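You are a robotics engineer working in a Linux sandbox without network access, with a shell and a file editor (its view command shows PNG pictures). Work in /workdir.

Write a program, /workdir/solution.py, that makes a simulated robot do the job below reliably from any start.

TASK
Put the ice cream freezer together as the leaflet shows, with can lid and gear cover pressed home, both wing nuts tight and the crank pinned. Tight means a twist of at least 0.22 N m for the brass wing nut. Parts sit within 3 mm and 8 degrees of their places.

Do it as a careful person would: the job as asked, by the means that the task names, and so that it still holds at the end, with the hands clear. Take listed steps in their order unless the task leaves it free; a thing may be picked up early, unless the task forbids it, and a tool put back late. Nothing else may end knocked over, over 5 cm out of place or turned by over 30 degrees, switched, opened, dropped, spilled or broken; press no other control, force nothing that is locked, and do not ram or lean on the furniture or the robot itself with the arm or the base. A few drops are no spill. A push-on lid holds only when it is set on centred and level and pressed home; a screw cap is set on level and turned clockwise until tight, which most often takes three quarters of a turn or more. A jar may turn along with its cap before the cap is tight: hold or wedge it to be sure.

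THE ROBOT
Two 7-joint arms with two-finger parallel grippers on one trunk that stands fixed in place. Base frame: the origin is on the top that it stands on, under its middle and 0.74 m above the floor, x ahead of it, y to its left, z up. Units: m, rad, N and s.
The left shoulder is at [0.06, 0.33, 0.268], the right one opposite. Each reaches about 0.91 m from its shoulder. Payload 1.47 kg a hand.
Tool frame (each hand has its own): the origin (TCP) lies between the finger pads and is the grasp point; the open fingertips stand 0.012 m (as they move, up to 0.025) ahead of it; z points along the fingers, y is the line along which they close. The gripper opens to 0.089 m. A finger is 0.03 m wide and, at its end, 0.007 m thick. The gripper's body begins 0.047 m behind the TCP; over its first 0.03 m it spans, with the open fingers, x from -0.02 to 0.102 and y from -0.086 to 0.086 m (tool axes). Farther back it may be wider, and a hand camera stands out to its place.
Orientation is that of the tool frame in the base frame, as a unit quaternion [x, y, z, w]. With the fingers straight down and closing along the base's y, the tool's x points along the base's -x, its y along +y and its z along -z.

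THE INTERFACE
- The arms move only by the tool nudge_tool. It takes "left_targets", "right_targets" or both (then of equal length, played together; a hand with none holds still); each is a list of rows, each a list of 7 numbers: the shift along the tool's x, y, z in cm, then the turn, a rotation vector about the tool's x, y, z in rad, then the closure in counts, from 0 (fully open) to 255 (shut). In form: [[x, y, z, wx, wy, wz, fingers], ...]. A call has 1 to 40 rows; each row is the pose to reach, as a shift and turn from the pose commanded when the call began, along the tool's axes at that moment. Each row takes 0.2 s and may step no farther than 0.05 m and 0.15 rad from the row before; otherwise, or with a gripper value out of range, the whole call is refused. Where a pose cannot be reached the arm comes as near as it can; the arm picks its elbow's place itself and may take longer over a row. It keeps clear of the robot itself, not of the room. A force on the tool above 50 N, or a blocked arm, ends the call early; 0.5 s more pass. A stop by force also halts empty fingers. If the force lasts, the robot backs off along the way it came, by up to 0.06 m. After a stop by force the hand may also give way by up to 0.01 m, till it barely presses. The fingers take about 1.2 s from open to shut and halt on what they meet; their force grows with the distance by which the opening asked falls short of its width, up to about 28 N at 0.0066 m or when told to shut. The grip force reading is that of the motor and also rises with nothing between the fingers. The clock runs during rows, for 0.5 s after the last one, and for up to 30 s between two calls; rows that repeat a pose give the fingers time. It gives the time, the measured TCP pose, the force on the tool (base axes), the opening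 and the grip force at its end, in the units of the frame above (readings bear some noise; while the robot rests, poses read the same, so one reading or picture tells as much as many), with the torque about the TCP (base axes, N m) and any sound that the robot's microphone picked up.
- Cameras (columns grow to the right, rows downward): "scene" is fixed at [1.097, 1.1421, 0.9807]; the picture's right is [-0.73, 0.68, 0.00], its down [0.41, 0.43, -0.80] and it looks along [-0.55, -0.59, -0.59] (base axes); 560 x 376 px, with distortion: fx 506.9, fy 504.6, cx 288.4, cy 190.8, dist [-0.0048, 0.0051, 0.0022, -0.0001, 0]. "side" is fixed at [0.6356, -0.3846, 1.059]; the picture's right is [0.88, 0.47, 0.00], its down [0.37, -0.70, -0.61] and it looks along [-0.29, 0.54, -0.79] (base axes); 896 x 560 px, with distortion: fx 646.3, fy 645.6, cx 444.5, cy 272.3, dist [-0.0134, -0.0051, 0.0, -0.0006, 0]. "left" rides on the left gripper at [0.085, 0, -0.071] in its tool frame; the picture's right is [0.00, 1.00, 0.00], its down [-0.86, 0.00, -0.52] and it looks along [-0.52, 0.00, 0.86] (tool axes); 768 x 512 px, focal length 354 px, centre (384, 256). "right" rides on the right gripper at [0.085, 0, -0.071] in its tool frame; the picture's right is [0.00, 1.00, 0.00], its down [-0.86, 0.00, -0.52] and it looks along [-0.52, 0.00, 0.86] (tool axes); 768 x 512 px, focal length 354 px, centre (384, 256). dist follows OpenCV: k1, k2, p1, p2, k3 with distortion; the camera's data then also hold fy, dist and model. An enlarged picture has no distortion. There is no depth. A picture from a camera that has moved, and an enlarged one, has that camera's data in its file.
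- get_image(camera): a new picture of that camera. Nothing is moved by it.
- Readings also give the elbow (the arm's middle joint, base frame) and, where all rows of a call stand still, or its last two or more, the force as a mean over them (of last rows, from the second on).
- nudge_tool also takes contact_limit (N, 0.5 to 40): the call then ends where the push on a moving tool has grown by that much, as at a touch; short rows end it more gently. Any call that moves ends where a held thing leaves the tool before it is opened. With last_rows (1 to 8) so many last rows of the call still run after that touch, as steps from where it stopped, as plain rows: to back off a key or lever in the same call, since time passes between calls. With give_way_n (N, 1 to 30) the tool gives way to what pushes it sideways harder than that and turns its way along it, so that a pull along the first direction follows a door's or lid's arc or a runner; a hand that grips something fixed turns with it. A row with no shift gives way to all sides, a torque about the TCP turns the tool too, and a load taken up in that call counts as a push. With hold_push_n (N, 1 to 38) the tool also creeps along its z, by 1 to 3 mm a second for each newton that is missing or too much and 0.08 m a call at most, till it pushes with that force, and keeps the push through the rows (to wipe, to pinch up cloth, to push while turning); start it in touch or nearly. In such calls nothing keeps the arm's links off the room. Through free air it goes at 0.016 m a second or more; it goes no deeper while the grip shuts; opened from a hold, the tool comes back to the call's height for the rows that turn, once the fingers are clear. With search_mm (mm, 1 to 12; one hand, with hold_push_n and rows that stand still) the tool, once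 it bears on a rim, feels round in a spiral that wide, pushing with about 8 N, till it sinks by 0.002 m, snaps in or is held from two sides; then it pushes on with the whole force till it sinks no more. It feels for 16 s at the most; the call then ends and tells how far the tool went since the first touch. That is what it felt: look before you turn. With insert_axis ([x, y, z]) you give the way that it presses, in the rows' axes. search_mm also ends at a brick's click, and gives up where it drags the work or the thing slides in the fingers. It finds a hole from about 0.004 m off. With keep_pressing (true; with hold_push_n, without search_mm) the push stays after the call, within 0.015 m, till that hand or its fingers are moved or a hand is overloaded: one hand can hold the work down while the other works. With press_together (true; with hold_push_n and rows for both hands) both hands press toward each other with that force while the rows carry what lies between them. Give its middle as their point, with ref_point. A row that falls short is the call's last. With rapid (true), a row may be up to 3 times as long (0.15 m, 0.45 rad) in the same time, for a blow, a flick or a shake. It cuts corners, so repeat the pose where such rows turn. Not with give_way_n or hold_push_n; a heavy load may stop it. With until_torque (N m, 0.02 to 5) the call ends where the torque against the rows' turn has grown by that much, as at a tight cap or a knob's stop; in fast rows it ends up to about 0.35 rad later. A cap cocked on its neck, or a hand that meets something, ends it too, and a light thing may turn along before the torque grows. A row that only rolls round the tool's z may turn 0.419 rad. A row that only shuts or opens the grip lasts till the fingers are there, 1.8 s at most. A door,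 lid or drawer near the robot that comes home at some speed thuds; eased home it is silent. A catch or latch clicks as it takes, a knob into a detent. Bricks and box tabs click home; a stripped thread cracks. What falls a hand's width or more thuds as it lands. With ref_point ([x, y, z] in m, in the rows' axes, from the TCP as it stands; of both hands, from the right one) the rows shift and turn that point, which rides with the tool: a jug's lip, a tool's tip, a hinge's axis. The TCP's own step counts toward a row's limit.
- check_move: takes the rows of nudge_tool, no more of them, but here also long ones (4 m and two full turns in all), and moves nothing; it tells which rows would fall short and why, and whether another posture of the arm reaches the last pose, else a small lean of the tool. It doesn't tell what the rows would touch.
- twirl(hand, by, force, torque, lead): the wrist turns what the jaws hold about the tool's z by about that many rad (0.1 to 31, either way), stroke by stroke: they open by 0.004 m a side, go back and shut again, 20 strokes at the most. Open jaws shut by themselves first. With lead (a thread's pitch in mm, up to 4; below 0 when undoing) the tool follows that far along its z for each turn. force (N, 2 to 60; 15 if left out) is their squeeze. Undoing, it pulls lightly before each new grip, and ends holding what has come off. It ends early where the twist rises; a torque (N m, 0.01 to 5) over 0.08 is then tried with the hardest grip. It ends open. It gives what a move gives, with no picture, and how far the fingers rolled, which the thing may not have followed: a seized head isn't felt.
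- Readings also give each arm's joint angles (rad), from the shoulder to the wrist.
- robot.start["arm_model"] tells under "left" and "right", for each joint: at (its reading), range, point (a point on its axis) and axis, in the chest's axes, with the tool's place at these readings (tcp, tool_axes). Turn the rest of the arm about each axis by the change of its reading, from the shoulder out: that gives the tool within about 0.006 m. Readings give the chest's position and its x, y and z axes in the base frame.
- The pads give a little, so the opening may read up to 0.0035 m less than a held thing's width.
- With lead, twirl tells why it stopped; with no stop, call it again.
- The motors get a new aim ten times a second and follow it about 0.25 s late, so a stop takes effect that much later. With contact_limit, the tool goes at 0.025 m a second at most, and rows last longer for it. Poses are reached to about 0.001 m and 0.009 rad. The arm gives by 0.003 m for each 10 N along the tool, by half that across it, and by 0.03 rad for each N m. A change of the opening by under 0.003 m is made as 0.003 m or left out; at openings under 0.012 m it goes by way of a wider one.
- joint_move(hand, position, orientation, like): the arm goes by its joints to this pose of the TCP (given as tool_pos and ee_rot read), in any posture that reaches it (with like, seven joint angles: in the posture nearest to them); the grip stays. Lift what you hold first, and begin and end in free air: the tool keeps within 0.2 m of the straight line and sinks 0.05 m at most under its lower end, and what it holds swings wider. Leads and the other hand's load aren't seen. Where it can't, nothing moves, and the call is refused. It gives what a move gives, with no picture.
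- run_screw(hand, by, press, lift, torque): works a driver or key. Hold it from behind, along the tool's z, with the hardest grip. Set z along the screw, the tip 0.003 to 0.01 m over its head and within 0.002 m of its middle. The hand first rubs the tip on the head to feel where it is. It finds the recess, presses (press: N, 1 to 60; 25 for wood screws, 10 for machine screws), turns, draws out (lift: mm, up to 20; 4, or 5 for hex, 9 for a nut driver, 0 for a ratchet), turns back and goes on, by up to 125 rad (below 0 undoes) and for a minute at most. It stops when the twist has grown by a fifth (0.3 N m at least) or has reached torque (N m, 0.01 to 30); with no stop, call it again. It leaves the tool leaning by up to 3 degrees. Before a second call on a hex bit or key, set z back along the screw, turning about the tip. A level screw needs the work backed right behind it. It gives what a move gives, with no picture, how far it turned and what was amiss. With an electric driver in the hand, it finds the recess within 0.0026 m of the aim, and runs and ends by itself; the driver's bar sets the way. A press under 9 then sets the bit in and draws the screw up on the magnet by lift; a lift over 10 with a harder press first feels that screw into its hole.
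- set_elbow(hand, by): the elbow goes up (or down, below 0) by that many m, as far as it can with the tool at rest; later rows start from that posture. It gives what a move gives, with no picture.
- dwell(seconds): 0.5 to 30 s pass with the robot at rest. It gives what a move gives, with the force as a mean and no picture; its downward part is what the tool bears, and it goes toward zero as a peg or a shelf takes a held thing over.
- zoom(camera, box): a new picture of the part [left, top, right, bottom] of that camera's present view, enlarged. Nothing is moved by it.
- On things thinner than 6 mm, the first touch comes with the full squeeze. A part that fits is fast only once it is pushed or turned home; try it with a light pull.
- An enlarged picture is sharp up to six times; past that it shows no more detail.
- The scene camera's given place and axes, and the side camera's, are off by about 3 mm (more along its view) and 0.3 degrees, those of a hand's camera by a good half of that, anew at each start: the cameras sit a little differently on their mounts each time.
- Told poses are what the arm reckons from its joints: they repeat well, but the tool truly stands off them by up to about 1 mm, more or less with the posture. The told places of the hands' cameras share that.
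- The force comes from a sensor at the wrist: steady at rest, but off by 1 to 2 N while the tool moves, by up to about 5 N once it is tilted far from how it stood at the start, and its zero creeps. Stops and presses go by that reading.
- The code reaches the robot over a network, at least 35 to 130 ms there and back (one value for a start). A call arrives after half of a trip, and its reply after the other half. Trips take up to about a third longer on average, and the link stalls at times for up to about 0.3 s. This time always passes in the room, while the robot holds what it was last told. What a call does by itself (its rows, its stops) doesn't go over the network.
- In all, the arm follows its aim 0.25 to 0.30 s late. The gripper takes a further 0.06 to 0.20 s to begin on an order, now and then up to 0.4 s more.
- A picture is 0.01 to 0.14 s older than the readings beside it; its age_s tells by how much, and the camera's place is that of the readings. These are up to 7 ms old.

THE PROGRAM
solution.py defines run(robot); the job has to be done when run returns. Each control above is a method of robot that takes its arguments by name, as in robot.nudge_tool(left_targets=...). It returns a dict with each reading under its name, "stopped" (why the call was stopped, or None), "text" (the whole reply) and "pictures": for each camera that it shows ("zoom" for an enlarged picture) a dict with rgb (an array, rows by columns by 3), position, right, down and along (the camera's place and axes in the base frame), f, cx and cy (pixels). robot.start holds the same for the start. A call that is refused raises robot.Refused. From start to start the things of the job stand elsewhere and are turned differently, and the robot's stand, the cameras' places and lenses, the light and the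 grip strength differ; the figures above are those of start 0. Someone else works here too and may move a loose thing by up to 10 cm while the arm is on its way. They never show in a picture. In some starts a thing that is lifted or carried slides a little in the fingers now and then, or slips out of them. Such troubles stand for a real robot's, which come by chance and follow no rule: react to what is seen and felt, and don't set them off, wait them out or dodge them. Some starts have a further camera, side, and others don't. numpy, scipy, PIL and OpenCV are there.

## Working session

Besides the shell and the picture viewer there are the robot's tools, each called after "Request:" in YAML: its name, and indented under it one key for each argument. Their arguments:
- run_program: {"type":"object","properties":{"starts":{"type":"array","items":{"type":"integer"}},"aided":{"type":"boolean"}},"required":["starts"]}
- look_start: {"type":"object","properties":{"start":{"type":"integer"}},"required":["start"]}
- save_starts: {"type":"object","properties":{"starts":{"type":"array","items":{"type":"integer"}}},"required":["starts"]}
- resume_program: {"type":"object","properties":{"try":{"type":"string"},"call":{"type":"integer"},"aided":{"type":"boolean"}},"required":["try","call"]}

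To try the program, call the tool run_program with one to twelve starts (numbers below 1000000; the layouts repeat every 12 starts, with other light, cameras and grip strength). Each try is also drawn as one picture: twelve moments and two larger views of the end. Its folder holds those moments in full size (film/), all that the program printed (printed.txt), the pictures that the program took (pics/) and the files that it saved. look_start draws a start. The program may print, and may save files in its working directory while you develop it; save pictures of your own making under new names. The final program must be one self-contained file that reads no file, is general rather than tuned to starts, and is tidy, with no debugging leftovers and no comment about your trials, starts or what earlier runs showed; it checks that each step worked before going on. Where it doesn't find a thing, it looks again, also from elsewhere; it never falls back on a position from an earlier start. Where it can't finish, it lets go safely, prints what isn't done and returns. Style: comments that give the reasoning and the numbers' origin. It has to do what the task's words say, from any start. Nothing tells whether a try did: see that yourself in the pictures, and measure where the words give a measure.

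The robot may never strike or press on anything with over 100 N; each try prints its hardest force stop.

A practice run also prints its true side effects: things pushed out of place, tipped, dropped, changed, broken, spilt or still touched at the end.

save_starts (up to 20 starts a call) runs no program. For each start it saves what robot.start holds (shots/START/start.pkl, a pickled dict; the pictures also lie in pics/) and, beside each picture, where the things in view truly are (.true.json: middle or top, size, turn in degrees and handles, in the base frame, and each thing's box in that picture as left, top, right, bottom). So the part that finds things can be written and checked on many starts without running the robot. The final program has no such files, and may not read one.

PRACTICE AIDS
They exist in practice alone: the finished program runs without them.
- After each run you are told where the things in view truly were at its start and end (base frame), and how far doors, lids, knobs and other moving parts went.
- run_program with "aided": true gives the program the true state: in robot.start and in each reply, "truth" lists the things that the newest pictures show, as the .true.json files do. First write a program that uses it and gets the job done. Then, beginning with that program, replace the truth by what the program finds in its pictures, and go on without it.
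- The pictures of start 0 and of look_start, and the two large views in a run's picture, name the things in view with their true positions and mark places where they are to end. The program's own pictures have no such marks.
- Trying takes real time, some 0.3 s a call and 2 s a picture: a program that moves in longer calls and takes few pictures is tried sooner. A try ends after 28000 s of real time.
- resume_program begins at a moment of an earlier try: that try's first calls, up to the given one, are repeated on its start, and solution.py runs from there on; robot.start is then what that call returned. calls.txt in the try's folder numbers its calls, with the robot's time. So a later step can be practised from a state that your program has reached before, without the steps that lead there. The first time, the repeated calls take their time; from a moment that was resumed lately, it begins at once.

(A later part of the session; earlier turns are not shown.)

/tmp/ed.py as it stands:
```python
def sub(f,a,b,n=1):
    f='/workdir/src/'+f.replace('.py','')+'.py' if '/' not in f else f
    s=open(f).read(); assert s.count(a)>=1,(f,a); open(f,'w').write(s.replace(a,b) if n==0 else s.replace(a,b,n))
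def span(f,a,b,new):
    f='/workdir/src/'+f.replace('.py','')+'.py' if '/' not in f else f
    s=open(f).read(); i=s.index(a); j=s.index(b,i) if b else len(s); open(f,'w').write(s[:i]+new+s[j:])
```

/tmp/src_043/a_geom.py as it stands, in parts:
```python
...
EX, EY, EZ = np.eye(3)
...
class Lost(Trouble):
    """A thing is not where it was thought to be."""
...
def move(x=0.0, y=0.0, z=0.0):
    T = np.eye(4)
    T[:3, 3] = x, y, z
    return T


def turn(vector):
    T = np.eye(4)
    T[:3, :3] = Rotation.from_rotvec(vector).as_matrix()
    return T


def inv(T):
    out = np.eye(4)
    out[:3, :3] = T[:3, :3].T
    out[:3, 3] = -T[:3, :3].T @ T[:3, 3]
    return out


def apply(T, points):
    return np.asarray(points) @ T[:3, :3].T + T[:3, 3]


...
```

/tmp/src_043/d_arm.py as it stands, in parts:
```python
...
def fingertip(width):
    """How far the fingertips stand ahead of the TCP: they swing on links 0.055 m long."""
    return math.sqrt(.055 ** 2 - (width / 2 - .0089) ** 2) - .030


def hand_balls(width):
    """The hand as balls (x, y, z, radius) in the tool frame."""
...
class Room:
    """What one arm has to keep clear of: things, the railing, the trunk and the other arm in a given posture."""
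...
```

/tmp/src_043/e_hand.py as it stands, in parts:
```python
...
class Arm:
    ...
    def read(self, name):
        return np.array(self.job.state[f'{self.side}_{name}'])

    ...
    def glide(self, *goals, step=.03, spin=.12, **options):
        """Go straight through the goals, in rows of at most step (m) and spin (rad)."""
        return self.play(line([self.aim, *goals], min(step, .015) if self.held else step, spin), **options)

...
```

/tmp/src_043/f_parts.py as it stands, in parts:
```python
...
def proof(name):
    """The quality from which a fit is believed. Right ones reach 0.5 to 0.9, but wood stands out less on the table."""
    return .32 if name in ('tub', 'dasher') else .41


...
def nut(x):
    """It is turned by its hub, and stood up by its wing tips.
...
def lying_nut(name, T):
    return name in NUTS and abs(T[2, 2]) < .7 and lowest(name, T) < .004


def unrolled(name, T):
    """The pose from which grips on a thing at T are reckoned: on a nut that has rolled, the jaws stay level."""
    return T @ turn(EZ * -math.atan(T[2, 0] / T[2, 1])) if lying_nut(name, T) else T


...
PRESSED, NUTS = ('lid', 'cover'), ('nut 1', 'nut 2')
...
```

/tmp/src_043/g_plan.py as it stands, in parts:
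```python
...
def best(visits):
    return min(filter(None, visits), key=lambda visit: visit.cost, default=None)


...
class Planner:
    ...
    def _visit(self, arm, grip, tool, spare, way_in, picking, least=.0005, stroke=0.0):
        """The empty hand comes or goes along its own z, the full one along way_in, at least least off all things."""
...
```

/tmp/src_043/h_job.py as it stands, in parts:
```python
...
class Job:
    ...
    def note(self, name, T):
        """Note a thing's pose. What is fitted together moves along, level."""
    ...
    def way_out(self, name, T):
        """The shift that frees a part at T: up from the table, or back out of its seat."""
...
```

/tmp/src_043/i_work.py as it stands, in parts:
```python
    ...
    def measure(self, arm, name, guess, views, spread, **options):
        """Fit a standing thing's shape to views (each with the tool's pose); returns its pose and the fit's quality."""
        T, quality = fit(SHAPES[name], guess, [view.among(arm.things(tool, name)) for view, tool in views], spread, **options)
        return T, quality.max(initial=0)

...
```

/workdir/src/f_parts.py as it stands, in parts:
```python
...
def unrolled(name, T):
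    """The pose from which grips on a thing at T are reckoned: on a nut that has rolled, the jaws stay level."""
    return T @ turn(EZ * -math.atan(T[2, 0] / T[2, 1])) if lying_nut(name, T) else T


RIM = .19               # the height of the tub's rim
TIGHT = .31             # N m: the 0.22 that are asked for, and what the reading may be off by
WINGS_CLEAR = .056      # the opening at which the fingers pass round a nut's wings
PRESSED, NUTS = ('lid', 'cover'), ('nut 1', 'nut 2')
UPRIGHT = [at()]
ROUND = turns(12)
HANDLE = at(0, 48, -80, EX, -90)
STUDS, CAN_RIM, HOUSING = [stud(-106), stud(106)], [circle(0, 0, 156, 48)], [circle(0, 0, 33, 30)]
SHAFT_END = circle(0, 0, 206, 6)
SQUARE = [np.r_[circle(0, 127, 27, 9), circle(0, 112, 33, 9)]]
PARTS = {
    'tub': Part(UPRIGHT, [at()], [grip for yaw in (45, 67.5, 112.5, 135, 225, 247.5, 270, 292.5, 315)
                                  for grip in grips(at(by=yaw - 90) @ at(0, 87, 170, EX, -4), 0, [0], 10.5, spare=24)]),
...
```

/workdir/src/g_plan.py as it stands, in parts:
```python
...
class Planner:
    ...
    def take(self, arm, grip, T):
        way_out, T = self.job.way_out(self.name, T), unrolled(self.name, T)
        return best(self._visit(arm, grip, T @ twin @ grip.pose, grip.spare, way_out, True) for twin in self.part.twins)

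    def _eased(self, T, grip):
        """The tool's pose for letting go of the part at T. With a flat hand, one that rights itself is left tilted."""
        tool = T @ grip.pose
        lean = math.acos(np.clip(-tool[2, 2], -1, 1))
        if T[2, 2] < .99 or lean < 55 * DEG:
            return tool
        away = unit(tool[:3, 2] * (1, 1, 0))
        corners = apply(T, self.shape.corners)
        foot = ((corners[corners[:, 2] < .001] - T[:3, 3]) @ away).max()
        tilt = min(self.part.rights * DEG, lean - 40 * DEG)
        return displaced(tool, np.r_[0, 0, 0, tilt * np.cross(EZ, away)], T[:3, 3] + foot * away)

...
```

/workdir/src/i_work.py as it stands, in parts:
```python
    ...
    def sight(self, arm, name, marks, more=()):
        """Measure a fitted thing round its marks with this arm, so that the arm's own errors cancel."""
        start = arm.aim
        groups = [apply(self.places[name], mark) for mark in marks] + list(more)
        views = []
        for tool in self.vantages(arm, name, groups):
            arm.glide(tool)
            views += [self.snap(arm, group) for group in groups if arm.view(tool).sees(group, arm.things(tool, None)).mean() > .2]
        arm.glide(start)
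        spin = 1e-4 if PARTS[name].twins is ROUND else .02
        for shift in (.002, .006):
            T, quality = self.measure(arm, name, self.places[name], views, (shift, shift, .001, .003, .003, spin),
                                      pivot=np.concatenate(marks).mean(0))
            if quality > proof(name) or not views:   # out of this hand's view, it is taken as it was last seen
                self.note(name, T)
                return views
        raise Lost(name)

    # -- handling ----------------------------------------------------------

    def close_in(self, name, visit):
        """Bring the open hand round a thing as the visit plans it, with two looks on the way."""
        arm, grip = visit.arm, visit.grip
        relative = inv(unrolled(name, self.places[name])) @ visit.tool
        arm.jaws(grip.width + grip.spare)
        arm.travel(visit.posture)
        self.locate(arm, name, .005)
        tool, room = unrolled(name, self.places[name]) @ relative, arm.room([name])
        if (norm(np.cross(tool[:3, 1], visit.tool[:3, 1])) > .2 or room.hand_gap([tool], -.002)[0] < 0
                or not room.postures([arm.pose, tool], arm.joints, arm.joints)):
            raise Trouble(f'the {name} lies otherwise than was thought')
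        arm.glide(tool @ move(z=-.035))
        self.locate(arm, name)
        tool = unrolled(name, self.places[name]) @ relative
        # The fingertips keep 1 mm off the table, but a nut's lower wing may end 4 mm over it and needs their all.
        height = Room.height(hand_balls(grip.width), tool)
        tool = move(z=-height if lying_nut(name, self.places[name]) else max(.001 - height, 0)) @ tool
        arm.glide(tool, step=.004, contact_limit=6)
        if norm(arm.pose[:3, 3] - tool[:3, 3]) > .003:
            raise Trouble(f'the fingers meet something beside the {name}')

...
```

```bash
cd /workdir; cat > /tmp/e3.py <<'EOF'
exec(open('/workdir/dev/ed.py').read())
span('i_work', '''        for shift in (.002, .006):
            T, quality = self.measure(arm, name, self.places[name], views, (shift, shift, .001''', '''    # -- handling''', '''        # The thing may have crept, and the other arm may have seen it some mm higher or lower.
        near, far = (self.measure(arm, name, self.places[name], views, (shift, shift, shift / 2, .003, .003, spin),
                                  pivot=np.concatenate(marks).mean(0)) for shift in (.002, .006))
        T, quality = far if far[1] > near[1] + .05 else near
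        if views and quality < proof(name):     # out of this hand's view, it is taken as it was last seen
            raise Lost(name)
        self.note(name, T)
        return views

''')
sub('f_parts', '''    return T @ turn(EZ * -math.atan(T[2, 0] / T[2, 1])) if lying_nut(name, T) else T

''', '''    return T @ turn(EZ * -math.atan(T[2, 0] / T[2, 1])) if lying_nut(name, T) else T


def lowered(name, T, grip, tool):
    """The fingertips keep 1 mm off the table, but a nut's lower wing may end 4 mm over it and needs their all."""
    height = Room.height(hand_balls(grip.width), tool)
    return move(z=-height if lying_nut(name, T) else max(.001 - height, 0)) @ tool


def bites(name, T, grip, tool):
    """Whether the pads would pass both wing tips of a lying nut."""
    x, _, z = apply(inv(lowered(name, T, grip, tool)) @ T, [(-.0239, 0, .0171), (.0239, 0, .0171)]).T
    return not lying_nut(name, T) or min(.015 - np.abs(x).max(), fingertip(grip.width) - z.max()) > .0009

''')
span('i_work', '''        tool = unrolled(name, self.places[name]) @ relative
        # The fingertips keep''', '''        arm.glide(tool, step=.004, contact_limit=6)''', '''        tool = lowered(name, self.places[name], grip, unrolled(name, self.places[name]) @ relative)
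''')
span('g_plan', '''        way_out, T = self.job.way_out(self.name, T), unrolled''', '''    def _eased''', '''        tools = [unrolled(self.name, T) @ twin @ grip.pose for twin in self.part.twins]
        return best(self._visit(arm, grip, tool, grip.spare, self.job.way_out(self.name, T), True)
                    for tool in tools if self.name not in NUTS or bites(self.name, T, grip, tool))

''')
sub('f_parts', '''    """Whether the pads would pass both wing tips of a lying nut."""
    x, _, z = apply(inv(lowered(name, T, grip, tool)) @ T, [(-.0239, 0, .0171), (.0239, 0, .0171)]).T
    return not lying_nut(name, T) or min(''', '''    """Whether the pads would pass both wing tips, if it is a lying nut."""
    if not lying_nut(name, T):
        return True
    x, _, z = apply(inv(lowered(name, T, grip, tool)) @ T, [(-.0239, 0, .0171), (.0239, 0, .0171)]).T
    return min(''')
sub('g_plan', "if self.name not in NUTS or bites(", "if bites(")
EOF
python3 /tmp/e3.py; awk 'length>124 {print FILENAME": "FNR": "$0}' src/*.py; cat src/a_geom.py | sed -n 38,210p
```

```text
src/b_shapes.py: 38:                    ('steel', along_y(lathe([(0, 100), (6 * ROOT2, 100), (6 * ROOT2, 132.4), (4 * ROOT2, 136.2), (0, 136.2)], 4), 20.3)),
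src/b_shapes.py: 40:                    *around(2, ('green', box(27.5, 119, -12.9, 12.9, 0, 9.7)), ('dark', put(rod(4.6, -.05, 9.75, 20), 106)))),
src/b_shapes.py: 47:                    ('red', along_y(lathe([(0, 6), (6.8, 6), (9.85, 14.6), (11.7, 51), (9.7, 68.2), (0, 68.2)], 24), -80.2))),
src/c_wsearch.py: 48:         self.cells = np.array([(0, cell, low[0]), (cell, 0, low[1]), (0, 0, 0), (0, 0, 1)])     # from column and row to a point
src/c_wsearch.py: 76:                     total[part] += weight[part][..., None] * np.dstack([self._warped(paint, warp, (width, height)) / np.float32(255), edges])
src/c_wsearch.py: 177:             if len(chosen) < 3 and all(norm(apply(T, probe) - apply(U, probe)).mean() > .35 * shape.radius for _, U in chosen):
src/d_arm.py: 219:         gaps.append((np.maximum(middles[:, elbow] @ normal - offset - .2, middles[:, elbow, 2] - .26) - radii[elbow]).min(1))
src/f_parts.py: 110:     It lies on the side of its hub, where it may roll until a wing touches, or on both wings; it may even land on their tips.
src/f_parts.py: 181:     'gear': Part(tipped('gear', 0, 122), ROUND, hub(17.5, 20)[:1] + hub(8.5, 20)[1:] + grips(at(z=3), 0, [85, 105, 123], 45.2, 5),
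src/f_parts.py: 186:     'crank': Part(resting('crank', at(about=EX, by=84.8), *(at(about=EY, by=87.5 * side) @ at(by=3 * side) for side in (1, -1))),
src/f_parts.py: 187:                   [at()], grips(at(), 90, [65], 23.7, 1, -3, final=True) + grips(at(), 90, [45], 23.7, -1, -4, final=True, cost=.5)
src/g_plan.py: 85:         return best(self._visit(arm, grip, base @ T @ grip.pose, .003, base[:3, :3] @ self.part.way_in, False, stroke=stroke)
src/h_job.py: 180:             poses = [max((T @ twin for twin in turns(2)), key=lambda T: painted(Shape(('steel', PAD)), T, views)) for T in poses]
src/i_work.py: 6:         T, quality = fit(SHAPES[name], guess, [view.among(arm.things(tool, name)) for view, tool in views], spread, **options)
src/i_work.py: 112:             views += [self.snap(arm, group) for group in groups if arm.view(tool).sees(group, arm.things(tool, None)).mean() > .2]
src/j_fit.py: 164:         arm.glide(move(*self.places[name][:3, 3]) @ turn(EZ * heading(visit.tool[:3, 0])) @ grip.pose, step=.004, contact_limit=6)


# ---------------------------------------------------------------------------
# Poses: 4 x 4 matrices, in m and rad
# ---------------------------------------------------------------------------

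def move(x=0.0, y=0.0, z=0.0):
    T = np.eye(4)
    T[:3, 3] = x, y, z
    return T


def turn(vector):
    T = np.eye(4)
    T[:3, :3] = Rotation.from_rotvec(vector).as_matrix()
    return T


def inv(T):
    out = np.eye(4)
    out[:3, :3] = T[:3, :3].T
    out[:3, 3] = -T[:3, :3].T @ T[:3, 3]
    return out


def apply(T, points):
    return np.asarray(points) @ T[:3, :3].T + T[:3, 3]


def rotvec(T):
    return Rotation.from_matrix(T[:3, :3]).as_rotvec()


def norm(v):
    return np.linalg.norm(v, axis=-1)


def unit(v):
    return v / (norm(v)[..., None] + 1e-12)


def heading(v):
    return math.atan2(v[1], v[0])


def between(A, B, share):
    """The pose that share of the straight way from A to B."""
    T = A @ turn(rotvec(inv(A) @ B) * share)
    T[:3, 3] = A[:3, 3] + share * (B[:3, 3] - A[:3, 3])
    return T


def line(poses, step, spin):
    """Poses on the straight ways through poses, at most step (m) and spin (rad) apart, without the first."""
    out = []
    for A, B in zip(poses, poses[1:]):
        count = int(max(norm(B[:3, 3] - A[:3, 3]) / step, norm(rotvec(inv(A) @ B)) / spin)) + 1
        out += [between(A, B, (k + 1) / count) for k in range(count)]
    return out


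def displaced(T, step, pivot):
    """T shifted by step[:3] and turned by step[3:] about the point pivot."""
    return move(*(pivot + step[:3])) @ turn(step[3:]) @ move(*-pivot) @ T


# ---------------------------------------------------------------------------
# Shapes: triangle meshes, built from outlines in mm
# ---------------------------------------------------------------------------

def skin(rings):
    """Triangles that join each closed ring of corners to the next."""
    a, d = rings[:-1], rings[1:]
    b, c = np.roll(a, -1, 1), np.roll(d, -1, 1)
    faces = np.concatenate([np.stack([a, b, c], 2), np.stack([a, c, d], 2)]).reshape(-1, 3, 3)
    area = np.cross(faces[:, 1] - faces[:, 0], faces[:, 2] - faces[:, 0])
    outward = np.einsum('ij,ij', area, faces[:, 0]) > 0
    return faces[norm(area) > 1e-9][:, ::1 if outward else -1] * MM


def lathe(profile, sides=40):
    """A closed (radius, z) outline swept round z."""
    r, z = np.array(list(profile) + [profile[0]], float).T
    a = (np.arange(sides) + .5) * 2 * math.pi / sides
    return skin(np.stack([np.outer(r, np.cos(a)), np.outer(r, np.sin(a)), np.outer(z, a * 0 + 1)], 2))


def rod(radius, z0, z1, sides=24):
    return lathe([(0, z0), (radius, z0), (radius, z1), (0, z1)], sides)


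def prism(outline, z0, z1):
    """A convex (x, y) outline drawn out along z."""
    rim = np.array(outline, float)
    hub = rim * 0 + rim.mean(0)
    return skin(np.array([np.c_[xy, np.full(len(xy), z)] for xy, z in ((hub, z0), (rim, z0), (rim, z1), (hub, z1))]))


def box(x0, x1, y0, y1, z0, z1):
    return prism([(x0, y0), (x1, y0), (x1, y1), (x0, y1)], z0, z1)


def put(faces, x=0, y=0, z=0, about=EZ, by=0):
    """The faces turned by so many degrees, then shifted by so many mm."""
    return apply(move(x * MM, y * MM, z * MM) @ turn(about * by * DEG), faces)


def scatter(faces, spacing):
    """Points all over the faces, about spacing apart, and the face of each."""
    points, owners = [], []
    for k, face in enumerate(faces):
        # Rows fan out from the corner opposite the shortest side.
        first = np.argmin(norm(np.roll(face, -1, 0) - np.roll(face, -2, 0)))
        a, b, c = np.roll(face, -first, 0)
        u = np.linspace(0, 1, int(max(norm(b - a), norm(c - a)) / spacing * 1.5) + 2)[:, None, None]
        v = np.linspace(0, 1, int(norm(c - b) / spacing * 1.5) + 2)[None, :, None]
        points.append((a + u * (b - a + v * (c - b))).reshape(-1, 3))
        owners.append(np.full(len(points[-1]), k))
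    points, owners = np.concatenate(points), np.concatenate(owners)
    keep = np.unique(np.floor(points / spacing + .37).astype(int), axis=0, return_index=True)[1]
    return points[keep], owners[keep]


class Shape:
    """A rigid thing made of (colour, faces) pieces, with the edges a camera may see."""

    def __init__(self, *pieces, spacing=3 * MM):
        self.faces = np.concatenate([faces for _, faces in pieces])
        self.colours = np.concatenate([[colour] * len(faces) for colour, faces in pieces])
        self.normals = unit(np.cross(self.faces[:, 1] - self.faces[:, 0], self.faces[:, 2] - self.faces[:, 0]))
        self.corners = self.faces.reshape(-1, 3)
        self.middle = (self.corners.min(0) + self.corners.max(0)) / 2
        self.radius = norm(self.corners - self.middle).max()
        self.spacing, self._cloud = spacing, None
        edges, first = [], 0
        for _, faces in pieces:
            sides = {}
            for k, face in enumerate(np.round(faces * 1e7).astype(int).tolist(), first):
                for i in range(3):
                    sides.setdefault(tuple(sorted((tuple(face[i]), tuple(face[i - 1])))), []).append((k, i))
            edges += [(*pair[0], pair[1][0]) for pair in sides.values() if len(pair) == 2]
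            first += len(faces)
        k, i, other = np.array(edges).T
        bend = np.einsum('ij,ij->i', self.normals[k], self.normals[other])
        k, i, other, bend = (x[bend < .9999] for x in (k, i, other, bend))
        self.ends = np.stack([self.faces[k, i], self.faces[k, i - 1]], 1)
        self.sides = np.stack([self.normals[k], self.normals[other]], 1)
        self.sharp = bend < math.cos(32 * DEG)

    def cloud(self):
        """Points on the surface and the face of each."""
        if self._cloud is None:
            self._cloud = scatter(self.faces, self.spacing)
        return self._cloud


def hidden(points, eye, faces):
    """Which points lie behind a face, seen from eye (all in one frame)."""
    a, b, c = (faces[:, i] - eye for i in range(3))
    volume = np.einsum('ij,ij->i', a, np.cross(b, c))
    front = volume < -1e-15
    rays = (points - eye).astype(np.float32)
    # Each ray as a mix of the three rays to a face's corners: all shares are
    # positive where it passes through the face, and their sum tells the depth.
    shares = [rays @ (np.cross(p[front], q[front]) / volume[front, None]).T.astype(np.float32)
              for p, q in ((b, c), (c, a), (a, b))]
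    inside = (shares[0] > -1e-5) & (shares[1] > -1e-5) & (shares[2] > -1e-5)
    return (inside & (sum(shares) > 1 + .4 * MM / norm(rays)[:, None])).any(1)
```

```bash
cd /workdir; cat src/c_vision.py src/c_wsearch.py; cat build.py; cat src/*head* 2>/dev/null
```

```text
# ---------------------------------------------------------------------------
# Vision: the edges of a shape are laid onto the edges in a picture
# ---------------------------------------------------------------------------

class View:
    """A picture with its camera's pose (x right, y down, z along)."""

    def __init__(self, picture, pose=None):
        if pose is None:
            pose = move(*picture['position'])
            axes = np.array([picture['right'], picture['down'], picture['along']]).T
            pose[:3, :3] = Rotation.from_matrix(axes).as_matrix()
        self.place(pose)
        self.f = picture['f']
        self.centre = np.array([picture['cx'], picture['cy']]) - .5
        self.rgb = np.asarray(picture['rgb'])[..., :3]
        self.size = np.array(self.rgb.shape[1::-1])
        self.blockers = []                  # shapes with their poses that may hide things
        self.robot = np.zeros((0, 4))       # the robot as balls
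        self.trust = 1.0                    # how well the camera's place is known
        self._known = {}

    @property
    def paints(self):
        if 'paints' not in self._known:
            self._known['paints'] = paints(self.rgb)
        return self._known['paints']

    def among(self, things):
        """The same view, with more shapes that may be in the way."""
        view = copy.copy(self)
        view.blockers = self.blockers + things
        return view

    def cut(self, points, rim):
        """The part of the view that shows the points and a rim round them, which is quicker to work on."""
        pixels, extra = self.project(points), self.f * rim / max(self.depth(points).min(), .02) + 16
        low = np.clip(pixels.min(0) - extra, 0, self.size - 1).astype(int)
        high = np.clip(pixels.max(0) + extra, low + 1, self.size).astype(int)
        view = copy.copy(self)
        view.rgb, view._known = self.rgb[low[1]:high[1], low[0]:high[0]], {}
        view.centre, view.size = self.centre - low, high - low
        return view

    def place(self, pose):
        self.pose, self.eye = pose, pose[:3, 3]

    def depth(self, points):
        return (points - self.eye) @ self.pose[:3, 2]

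    def project(self, points):
        p = (points - self.eye) @ self.pose[:3, :3]
        return self.centre + self.f * p[..., :2] / np.maximum(p[..., 2:], 1e-3)

    def inside(self, pixels, rim=2):
        return ((pixels >= rim) & (pixels <= self.size - 1 - rim)).all(-1)

    def sees(self, points, others=()):
        """Which points are in the picture and not behind a blocker or one of others."""
        seen = self.inside(self.project(points)) & (self.depth(points) > .02)
        rays = unit(points - self.eye)
        middles, radii = self.robot[:, :3] - self.eye, self.robot[:, 3]
        along = rays @ middles.T
        seen &= ~((along ** 2 > norm(middles) ** 2 - radii ** 2) & (along > radii + .02)
                  & (along < norm(points - self.eye)[:, None] - radii)).any(1)
        for shape, T in [*others, *self.blockers]:
            k = seen & (norm(np.cross(rays, apply(T, shape.middle) - self.eye)) < shape.radius)
            if k.any():
                back = inv(T)
                seen[k] = ~hidden(apply(back, points[k]), apply(back, self.eye), shape.faces)
        return seen

    def slopes(self, blur):
        """The colour slopes along u and v after a blur of so many pixels, scaled to the height of a step."""
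        blur = round(1.4 ** round(math.log(max(blur, 1), 1.4)), 2)
        if blur not in self._known:
            # The root evens out the contrast of dark and bright paint.
            soft = cv2.GaussianBlur(np.sqrt(self.rgb.astype(np.float32) + 8) * 16, (0, 0), blur)
            gain = math.hypot(blur, .8) * 2.5 / 8
            self._known[blur] = [cv2.Sobel(soft, -1, *order, scale=gain) for order in ((1, 0), (0, 1))]
        return self._known[blur]

    def contrast(self, pixels, normals, blur):
        """The colour step across normals at pixels, less half of that along them."""
        u, v = (np.ascontiguousarray(pixels[..., i], np.float32) for i in (0, 1))
        du, dv = (cv2.remap(s, u, v, cv2.INTER_LINEAR) for s in self.slopes(blur))
        nu, nv = normals[..., :1].astype(np.float32), normals[..., 1:].astype(np.float32)
        return np.maximum(norm(du * nu + dv * nv) - .5 * norm(du * nv - dv * nu), 0)


def outline(shape, T, view, count):
    """About count points on the shape's visible edges and the edges' directions, in its own frame."""
    eye = apply(inv(T), view.eye)
    facing = np.einsum('ijk,ik->ij', shape.sides, eye - shape.ends[:, 0]) > 0
    ends = shape.ends[(facing[:, 0] != facing[:, 1]) | (facing.any(1) & shape.sharp)]
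    ends = ends[(view.depth(apply(T, ends)) > .02).all(1)]
    if not len(ends):
        return np.zeros((0, 3)), np.zeros((0, 3))
    pixels = view.project(apply(T, ends))
    run = np.r_[0, np.cumsum(norm(pixels[:, 1] - pixels[:, 0]) + 1e-6)]
    at = np.arange(1, run[-1], max(2.5, run[-1] / (8 * count)))
    k = np.searchsorted(run, at) - 1
    along = ends[k, 1] - ends[k, 0]
    points = ends[k, 0] + along * ((at - run[k]) / (run[k + 1] - run[k]))[:, None]
    k = np.flatnonzero(view.inside(view.project(apply(T, points))))
    k = k[::max(1, len(k) // (2 * count))]
    k = k[view.sees(apply(T, points[k]), [(shape, T)])]
    return points[k], unit(along[k])


class Edges:
    """A shape's edge points as one view shows them at the pose T."""

    def __init__(self, view, T, points, along, pivot):
        self.view = view
        self.points = apply(T, points)
        self.pixels = view.project(self.points)
        tangent = unit(view.project(apply(T, points + along * 1e-4)) - self.pixels)
        self.normals = tangent[:, ::-1] * (1, -1)
        self.scale = view.f / view.depth(self.points)
        # Pixels across the edge for each m of shift and each rad of turn about pivot.
        lean = -np.einsum('ij,ij->i', self.normals, self.pixels - view.centre) / view.f
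        way = np.c_[self.normals, lean] @ view.pose[:3, :3].T * self.scale[:, None]
        self.jacobian = np.c_[way, np.cross(self.points - pivot, way)]

    def score(self, steps, pivot, blur):
        """For each trial step, the sum over the points of how clear an edge lies under them (0 to 1)."""
        k = slice(None, None, max(1, len(self.points) // 150))
        turns = Rotation.from_rotvec(steps[:, 3:]).as_matrix()
        points = (self.points[k] - pivot) @ turns.transpose(0, 2, 1) + (pivot + steps[:, None, :3])
        step = self.view.contrast(self.view.project(points), self.normals[k], blur)
        return (step / (step + 25)).mean(1) * len(self.points)

    def nearest(self, reach, blur):
        """For each point, the offset in pixels of the best edge within reach, and its contrast."""
        offsets = np.linspace(-1, 1, 25) * reach
        step = self.view.contrast(self.pixels[:, None] + offsets[:, None] * self.normals[:, None],
                                  self.normals[:, None], blur)
        left, mid, right = step[:, :-2], step[:, 1:-1], step[:, 2:]
        merit = ((mid > left) & (mid >= right)) * mid / (mid + 25) * (1 - .7 * (offsets[1:-1] / reach) ** 2)
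        i, k = np.arange(len(step)), merit.argmax(1)
        left, mid, right = left[i, k], mid[i, k], right[i, k]
        fine = np.clip(.5 * (right - left) / np.maximum(2 * mid - left - right, 1e-6), -.5, .5)
        return offsets[k + 1] + fine * reach / 12, mid * (merit[i, k] > 0)


def fit(shape, guess, views, spread, axes=np.eye(3), pivot=None, count=250):
    """Refine a shape's pose; returns it and, for each view, the share of its edge points that lie on edges.

    spread tells how far off the guess may be: three shifts along axes and three turns
    about them at pivot (a point of the shape). Trial poses are drawn in ever narrower
    clouds to get near, then robust least squares settle on the nearest edges.
    """
    rng = np.random.default_rng(0)
    pivot = apply(guess, shape.middle if pivot is None else pivot)
    basis = np.kron(np.eye(2), axes) * np.asarray(spread)
    state = np.zeros(6)
    corners = apply(guess, shape.ends.reshape(-1, 3))
    views = [view.cut(corners, 3 * (max(spread[:3]) + shape.radius * max(spread[3:]))) for view in views]

    def pose():
        return displaced(guess, basis @ state, pivot)

    def trace():
        found = [(view, outline(shape, pose(), view, count)) for view in views]
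        return [(view, points) for view, points in found if len(points[0]) > 8]

    def edges(lines):
        return [Edges(view, pose(), *points, pivot + (basis @ state)[:3]) for view, points in lines]

    lines = trace()
    if not lines:
        return guess, np.zeros(len(views))
    cloud = np.eye(6)
    for _ in range(7):
        now = edges(lines)
        widths = [np.median(norm(e.jacobian @ basis @ cloud)) for e in now]
        if max(widths) < 1.5:
            break
        trials = rng.normal(size=(900, 6)) @ cloud.T * rng.choice([.5, 1, 1.5], (900, 1))
        trials[0] = 0
        score = sum(e.score(trials @ basis.T, pivot + (basis @ state)[:3], min(width / 4, 8))
                    for e, width in zip(now, widths)) / sum(len(e.points) for e in now)
        best = trials[np.argsort(.001 * norm(state + trials) ** 2 - score)[:30]]
        state = state + best[:8].mean(0)
        cloud = np.linalg.cholesky(.7 * np.cov(best.T) + .12 * cloud @ cloud.T + 1e-12 * np.eye(6))
    for reach in (8, 6, 4, 3, 2.5, 2.5):
        if reach in (8, 3):
            lines = trace()
            if not lines:
                return guess, np.zeros(len(views))
        now = edges(lines)
        # Reach is meant for an enlarged picture, at some 10 pixels a mm.
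        reaches = [reach * np.clip(np.median(e.scale) * MM / 10, .45, 1) for e in now]
        found = [e.nearest(r, max(1, r / 4)) for e, r in zip(now, reaches)]
        offset, contrast = (np.concatenate(x) for x in zip(*found))
        width = np.concatenate([np.full(len(e.points), r / 3) for e, r in zip(now, reaches)])
        A = np.concatenate([e.jacobian for e in now]) @ basis
        step = np.zeros(6)
        for _ in range(5):
            # Neighbouring points err together, so ten of them count as one.
            weight = contrast / (contrast + 25) / (1 + ((offset - A @ step) / width) ** 2) ** 2 / width ** 2 / 10
            step = np.linalg.solve((A.T * weight) @ A + np.eye(6), (A.T * weight) @ offset - state)
        state = state + step
    hits = (contrast > 10) & (np.abs(offset - A @ step) < 2.2 * width)
    shares = dict(zip((e.view for e in now), map(np.mean, np.split(hits, np.cumsum([len(e.points) for e in now])[:-1]))))
    return pose(), np.array([shares.get(view, 0) for view in views])


# ---------------------------------------------------------------------------
# Search: all views are laid onto level layers, and a thing's top view is slid over them
# ---------------------------------------------------------------------------

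PAINTS = ['green', 'red', 'brass', 'steel', 'wood']


def paints(rgb):
    """How much each pixel looks like each of the paints, from 0 to 255.

    The ratios green/red and blue/green are taken relative to those of the table's wood,
    which removes brightness and colour cast. The bounds were read off close-ups of the parts.
    """
    logs = np.log(cv2.GaussianBlur(rgb.astype(np.float32), (0, 0), .7) + 8)
    a, b = logs[..., 1] - logs[..., 0], logs[..., 2] - logs[..., 1]
    wood = (np.abs(a + .27) < .16) & (np.abs(b + .42) < .2) & (logs[..., 1] > 4.1)
    a, b = (x - (np.median(x[wood]) if wood.mean() > .08 else usual) for x, usual in ((a, -.27), (b, -.41)))

    def ramp(x, low, high):
        return np.clip((x - low) / (high - low), 0, 1)

    green = ramp(a - .6 * np.maximum(b, 0), .15, .3)
    found = [green, ramp(np.minimum(b, 0) - a, .15, .35),
             ramp(1.5 * np.minimum(a, 0) - np.maximum(a - .2, 0) - b, .12, .3),
             ramp(np.minimum(b, 2.5 * a), .12, .28) * (1 - green)]
    return (255 * np.stack(found + [1 - np.max(found, 0)], -1)).astype(np.uint8)


def uncovered(view):
    """The picture's pixels that show neither the robot nor a blocker."""
    mask = np.ones(view.rgb.shape[:2], np.uint8)
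    for shape, T in view.blockers:
        faces = apply(T, shape.faces)
        for face in view.project(faces[(view.depth(faces) > .005).all(1)]):
            cv2.fillConvexPoly(mask, np.clip(face, -9999, 9999).astype(np.int32), 0)
    for ball in view.robot[view.depth(view.robot[:, :3]) > view.robot[:, 3] + .02]:
        cv2.circle(mask, view.project(ball[:3]).astype(int).tolist(), int(view.f * ball[3] / view.depth(ball[:3])), 0, -1)
    return cv2.erode(mask, None)


class Layers:
    """The paints and edges that the views show, on average, in each cell of a level layer."""

    def __init__(self, views, low, high, cell):
        self.size = np.ceil((high - low) / cell).astype(int)
        self.cells = np.array([(0, cell, low[0]), (cell, 0, low[1]), (0, 0, 0), (0, 0, 1)])     # from column and row to a point
        self.sources, self.known = [], {}
        for view in views:
            blur = max(.3 * cell * view.f / view.eye[2] * view.pose[2, 2] ** 2, .3)
            tone = (np.sqrt(view.rgb + np.float32(8)) * 15.7).astype(np.uint8)
            self.sources.append((view, uncovered(view), *(cv2.GaussianBlur(x, (0, 0), blur) for x in (tone, view.paints))))

    @staticmethod
    def _warped(image, warp, size, how=cv2.INTER_LINEAR):
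        return cv2.warpPerspective(image, warp, size, flags=how | cv2.WARP_INVERSE_MAP)

    def at(self, z):
        """Seven maps: the five paints, and the edges' strength times cosine and sine of twice their normal's heading."""
        if z not in self.known:
            total = np.zeros((*self.size, 7), np.float32)
            weights = np.full_like(total[..., :1], .2)
            for view, mask, tone, paint in self.sources:
                lens = np.array([(view.f, 0, view.centre[0]), (0, view.f, view.centre[1]), (0, 0, 1)])
                warp = lens @ inv(view.pose)[:3] @ (self.cells + np.outer(np.eye(4)[2], EZ) * z)
                weight = cv2.erode(self._warped(mask, warp, total.shape[1::-1], cv2.INTER_NEAREST), None)
                weight *= warp[2, 0] * np.arange(total.shape[1]) + warp[2, 1] * np.arange(len(total))[:, None] > -warp[2, 2]
                j, i, width, height = cv2.boundingRect(weight)
                if min(width, height) > 2:
                    warp, part = warp @ ((1, 0, j), (0, 1, i), (0, 0, 1)), np.s_[i:i + height, j:j + width]
                    flat = self._warped(tone, warp, (width, height))
                    dx, dy = (cv2.Sobel(flat, cv2.CV_32F, *order, scale=1 / 4) for order in ((0, 1), (1, 0)))
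                    xx, xy, yy = (np.einsum('ijk,ijk->ij', p, q) for p, q in ((dx, dx), (dx, dy), (dy, dy)))
                    edges = np.stack([xx - yy, 2 * xy], -1) / (xx + yy + 20 ** 2)[..., None]
                    total[part] += weight[part][..., None] * np.dstack([self._warped(paint, warp, (width, height)) / np.float32(255), edges])
                    weights[part] += weight[part][..., None]
            self.known[z] = np.ascontiguousarray(cv2.GaussianBlur(total / weights, (0, 0), .6).transpose(2, 0, 1))
        return self.known[z]


def table_sides(views):
    """The table's back, right, front and left side, each as a row of inward normal and offset.

    A side that is hidden comes out too far in.
    """
    layers = Layers(views, np.full(2, -1.3), np.full(2, 1.3), .01)      # the robot stands on cell 130, 130
    wood = cv2.morphologyEx(np.uint8(layers.at(0)[PAINTS.index('wood')] > .5), cv2.MORPH_OPEN, np.ones((3, 3)))
    labels, near = cv2.connectedComponents(wood, connectivity=4)[1], np.s_[120:160, 90:170]
    top = np.float32(wood & (labels == np.bincount(labels[near].ravel(), wood[near].ravel()).argmax()))
    if top.sum() < 2500:
        raise Trouble('the table is not to be seen')

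    def widths(yaw):
        """How many cm of table lie on each line along it and across it, if it is turned by yaw (degrees)."""
        flat = cv2.warpAffine(cv2.GaussianBlur(top, (0, 0), 1), cv2.getRotationMatrix2D((130, 130), -yaw, 1), top.shape)
        return flat.sum(1), flat.sum(0)

    # The right turn makes the long edges steepest. Both arms stand on the table, so it is under 70 degrees.
    yaw = max(np.arange(-70, 70, .25), key=lambda yaw: norm(np.diff(widths(yaw)[0])))
    x, y = (np.flatnonzero(width > 20)[[0, -1]] * .01 - 1.3 for width in widths(yaw))
    return np.c_[[(turn(EZ * yaw * DEG) @ T)[:3, 0] for T in turns(4)], (x[0], y[0], -x[1], -y[1])]


def inside(table, points):
    """How far points are inside each of the table's sides."""
    return points @ table[:, :3].T - table[:, 3]


def top_view(shape, rest, cell):
    """What marks a resting shape from above: points on its paints, on the table round it and on its edges."""
    lens = dict(rgb=np.zeros((1, 1, 3)), f=4000, cx=1000, cy=1000)
    view = View(lens, move(*apply(rest, shape.middle) + 2 * EZ) @ turn(EX * math.pi))
    view.size = np.array([2000, 2000])

    def plain(points, count):
        """Some of the points that can be seen from most sides."""
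        seen = sum(~hidden(points, apply(inv(rest), view.eye + side), shape.faces) for side in (0, EX, EY, -EX, -EY))
        k = np.flatnonzero(seen >= 4)
        return np.random.default_rng(0).permutation(k)[:count]

    points, faces = shape.cloud()
    up = np.flatnonzero((shape.normals[faces] @ rest[2, :3] > .4) & np.isin(shape.colours[faces], PAINTS))
    up = up[::len(up) // 1500 + 1]
    marks = []
    for paint in sorted(set(shape.colours[faces[up]])):
        some = points[up[shape.colours[faces[up]] == paint]]
        marks.append((PAINTS.index(paint), apply(rest, some[plain(some, 30)])))
    marks = [(paint, some) for paint, some in marks if len(some) > 3]
    edge, along = outline(shape, rest, view, 200)
    k = plain(edge, 70)
    edge, along = apply(rest, edge[k]), along[k] @ rest[:3, :3].T
    rim = edge + np.cross(unit(along * (1, 1, 0)), EZ) * (.004 + 1.5 * cell) * np.array([1, -1])[:, None, None]
    rim = rim.reshape(-1, 3)
    rim = rim[cKDTree(apply(rest, points)[:, :2]).query(rim[:, :2])[0] > .003 + cell][:40]
    return marks, rim, edge, np.arctan2(along[:, 1], along[:, 0]) + math.pi / 2


def search(shape, rests, twins, views, low, high, table):
    """The three likeliest poses of a shape in each of its rests, between the corners low and high: (score, pose).

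    Given the table, only those count that stand wholly on its back half and face its front within 30 degrees.
    """
    cell = float(np.clip(shape.radius / 22, .0028, .012))
    pad = int(shape.radius / cell) + 5
    layers = Layers(views, np.subtract(low[:2], pad * cell), np.add(high[:2], pad * cell), cell)
    rows, columns = layers.size - 2 * pad
    found, blank = [], np.zeros((rows, columns), np.float32)
    if table is not None:
        i, j = np.indices(blank.shape) + pad
        back, right, front, left = inside(table, np.dstack([j, i, i * 0 + 1]) @ layers.cells[:3].T).transpose(2, 0, 1)
        blank[(back < 0) | (back > front) | (np.minimum(left, right) < np.ptp(shape.corners[:, 1]) / 2)] = -9
    for rest in rests:
        rest = move(*-apply(rest, shape.middle) * (1, 1, 0)) @ rest
        marks, rim, edge, normals = top_view(shape, rest, cell)
        own = [paint for paint, _ in marks if PAINTS[paint] != 'wood']
        period = 2 * math.pi / (len(twins) if abs(rest[2, 2]) > .99 else 1)
        steps = 1 if period < 1 else int(period * min(shape.radius / cell, 20) / 1.7) + 1
        peaks, chosen = [], []
        for yaw in np.linspace(0, period, steps, endpoint=False):
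            if table is not None and math.cos(yaw - heading(table[0, :3])) < math.cos(30 * DEG):
                continue
            terms = [(paint, some, 1 / len(marks)) for paint, some in marks]
            terms += [(paint, rim, -.7 / len(own)) for paint in own]
            terms += [(5, edge, 2 * np.cos(2 * (normals + yaw))), (6, edge, 2 * np.sin(2 * (normals + yaw)))]
            score = blank.copy()
            for feature, points, weight in terms:
                cells = np.round(apply(turn(EZ * yaw), points) / (cell, cell, 2.5 * cell)).astype(int) + (pad, pad, 0)
                for (i, j, k), w in zip(cells, np.broadcast_to(weight, len(points)) / max(len(points), 1)):
                    cv2.scaleAdd(layers.at(k * 2.5 * cell)[feature, i:i + rows, j:j + columns], float(w), score, score)
            for _ in range(3):
                i, j = np.unravel_index(score.argmax(), score.shape)
                peaks.append((float(score[i, j]), move(*layers.cells[:3] @ (j + pad, i + pad, 1)) @ turn(EZ * yaw) @ rest))
                cv2.circle(score, (int(j), int(i)), pad // 2, -9, -1)
        probe = shape.cloud()[0][::20]
        for score, T in sorted(peaks, key=FIRST, reverse=True):
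            if len(chosen) < 3 and all(norm(apply(T, probe) - apply(U, probe)).mean() > .35 * shape.radius for _, U in chosen):
                chosen.append((score, T))
        found += chosen
    return found


def painted(shape, T, views):
    """How much of the shape's upper side shows its paint, averaged over its paints other than wood; none may lack."""
    points, faces = shape.cloud()
    shares = []
    for k, paint in enumerate(PAINTS[:-1]):
        up = np.flatnonzero((shape.colours[faces] == paint) & (shape.normals[faces] @ T[2, :3] > .4))
        some = apply(T, points[up[::len(up) // 150 + 1]])
        values = [view.paints[(*np.round(view.project(some[view.sees(some, [(shape, T)])])).astype(int).T[::-1], k)]
                  for view in views]
        if sum(map(len, values)) > 3:
            shares.append(np.concatenate(values).mean() / 255)
    return float(min(np.mean(shares), 3 * min(shares))) if shares else 0.0


def printed(shape, T, views):
    """How well the shape's front shows print. That has sharp steps on over a sixth of it, bare boards on a twentieth."""
    points, faces = shape.cloud()
    points, shares = apply(T, points[shape.normals[faces, 0] > .5]), [0]
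    for view in views:
        u, v = np.round(view.project(points[view.sees(points, [(shape, T)])])).astype(int).T
        if len(u) > 30:
            shares.append(np.mean(np.hypot(*map(norm, view.slopes(1)))[v, u] > 40))
    return 3.5 * max(shares)


def clearest(shape, T, views, count):
    """The views that tell the shape's place best, by their trust and by the length of its edges in pixels."""
    lengths = {view: len(outline(shape, T, view, 400)[0]) for view in views
               if view.inside(view.project(apply(T, shape.middle)), -150)}
    worth = {view: length * view.trust for view, length in lengths.items() if length > 12}
    return [view for view in sorted(worth, key=worth.get, reverse=True)[:count] if worth[view] > .45 * max(worth.values())]
import sys,glob,pickle,base64,zlib
# build.py -> the final program;  build.py dev/x.py ... [ck.pkl] -> with development code (and a checkpoint) appended
parts=sorted(glob.glob('/workdir/src/*.py'))
s=''.join(open(p).read() for p in parts)
for p in sys.argv[1:]:
    if p.endswith('.pkl'):
        ck=pickle.load(open(p,'rb'))
        for pic in ck['start']['pictures'].values(): pic['rgb']=pic['rgb'] if isinstance(pic['rgb'],tuple) else pic['rgb'].shape
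        s+='\nBLOB=%r\n'%base64.b64encode(zlib.compress(pickle.dumps(ck))).decode(); print('resume at call',ck['calls'])
    else: s+='\n\n'+open(p).read()
open('/workdir/solution.py','w').write(s)
```

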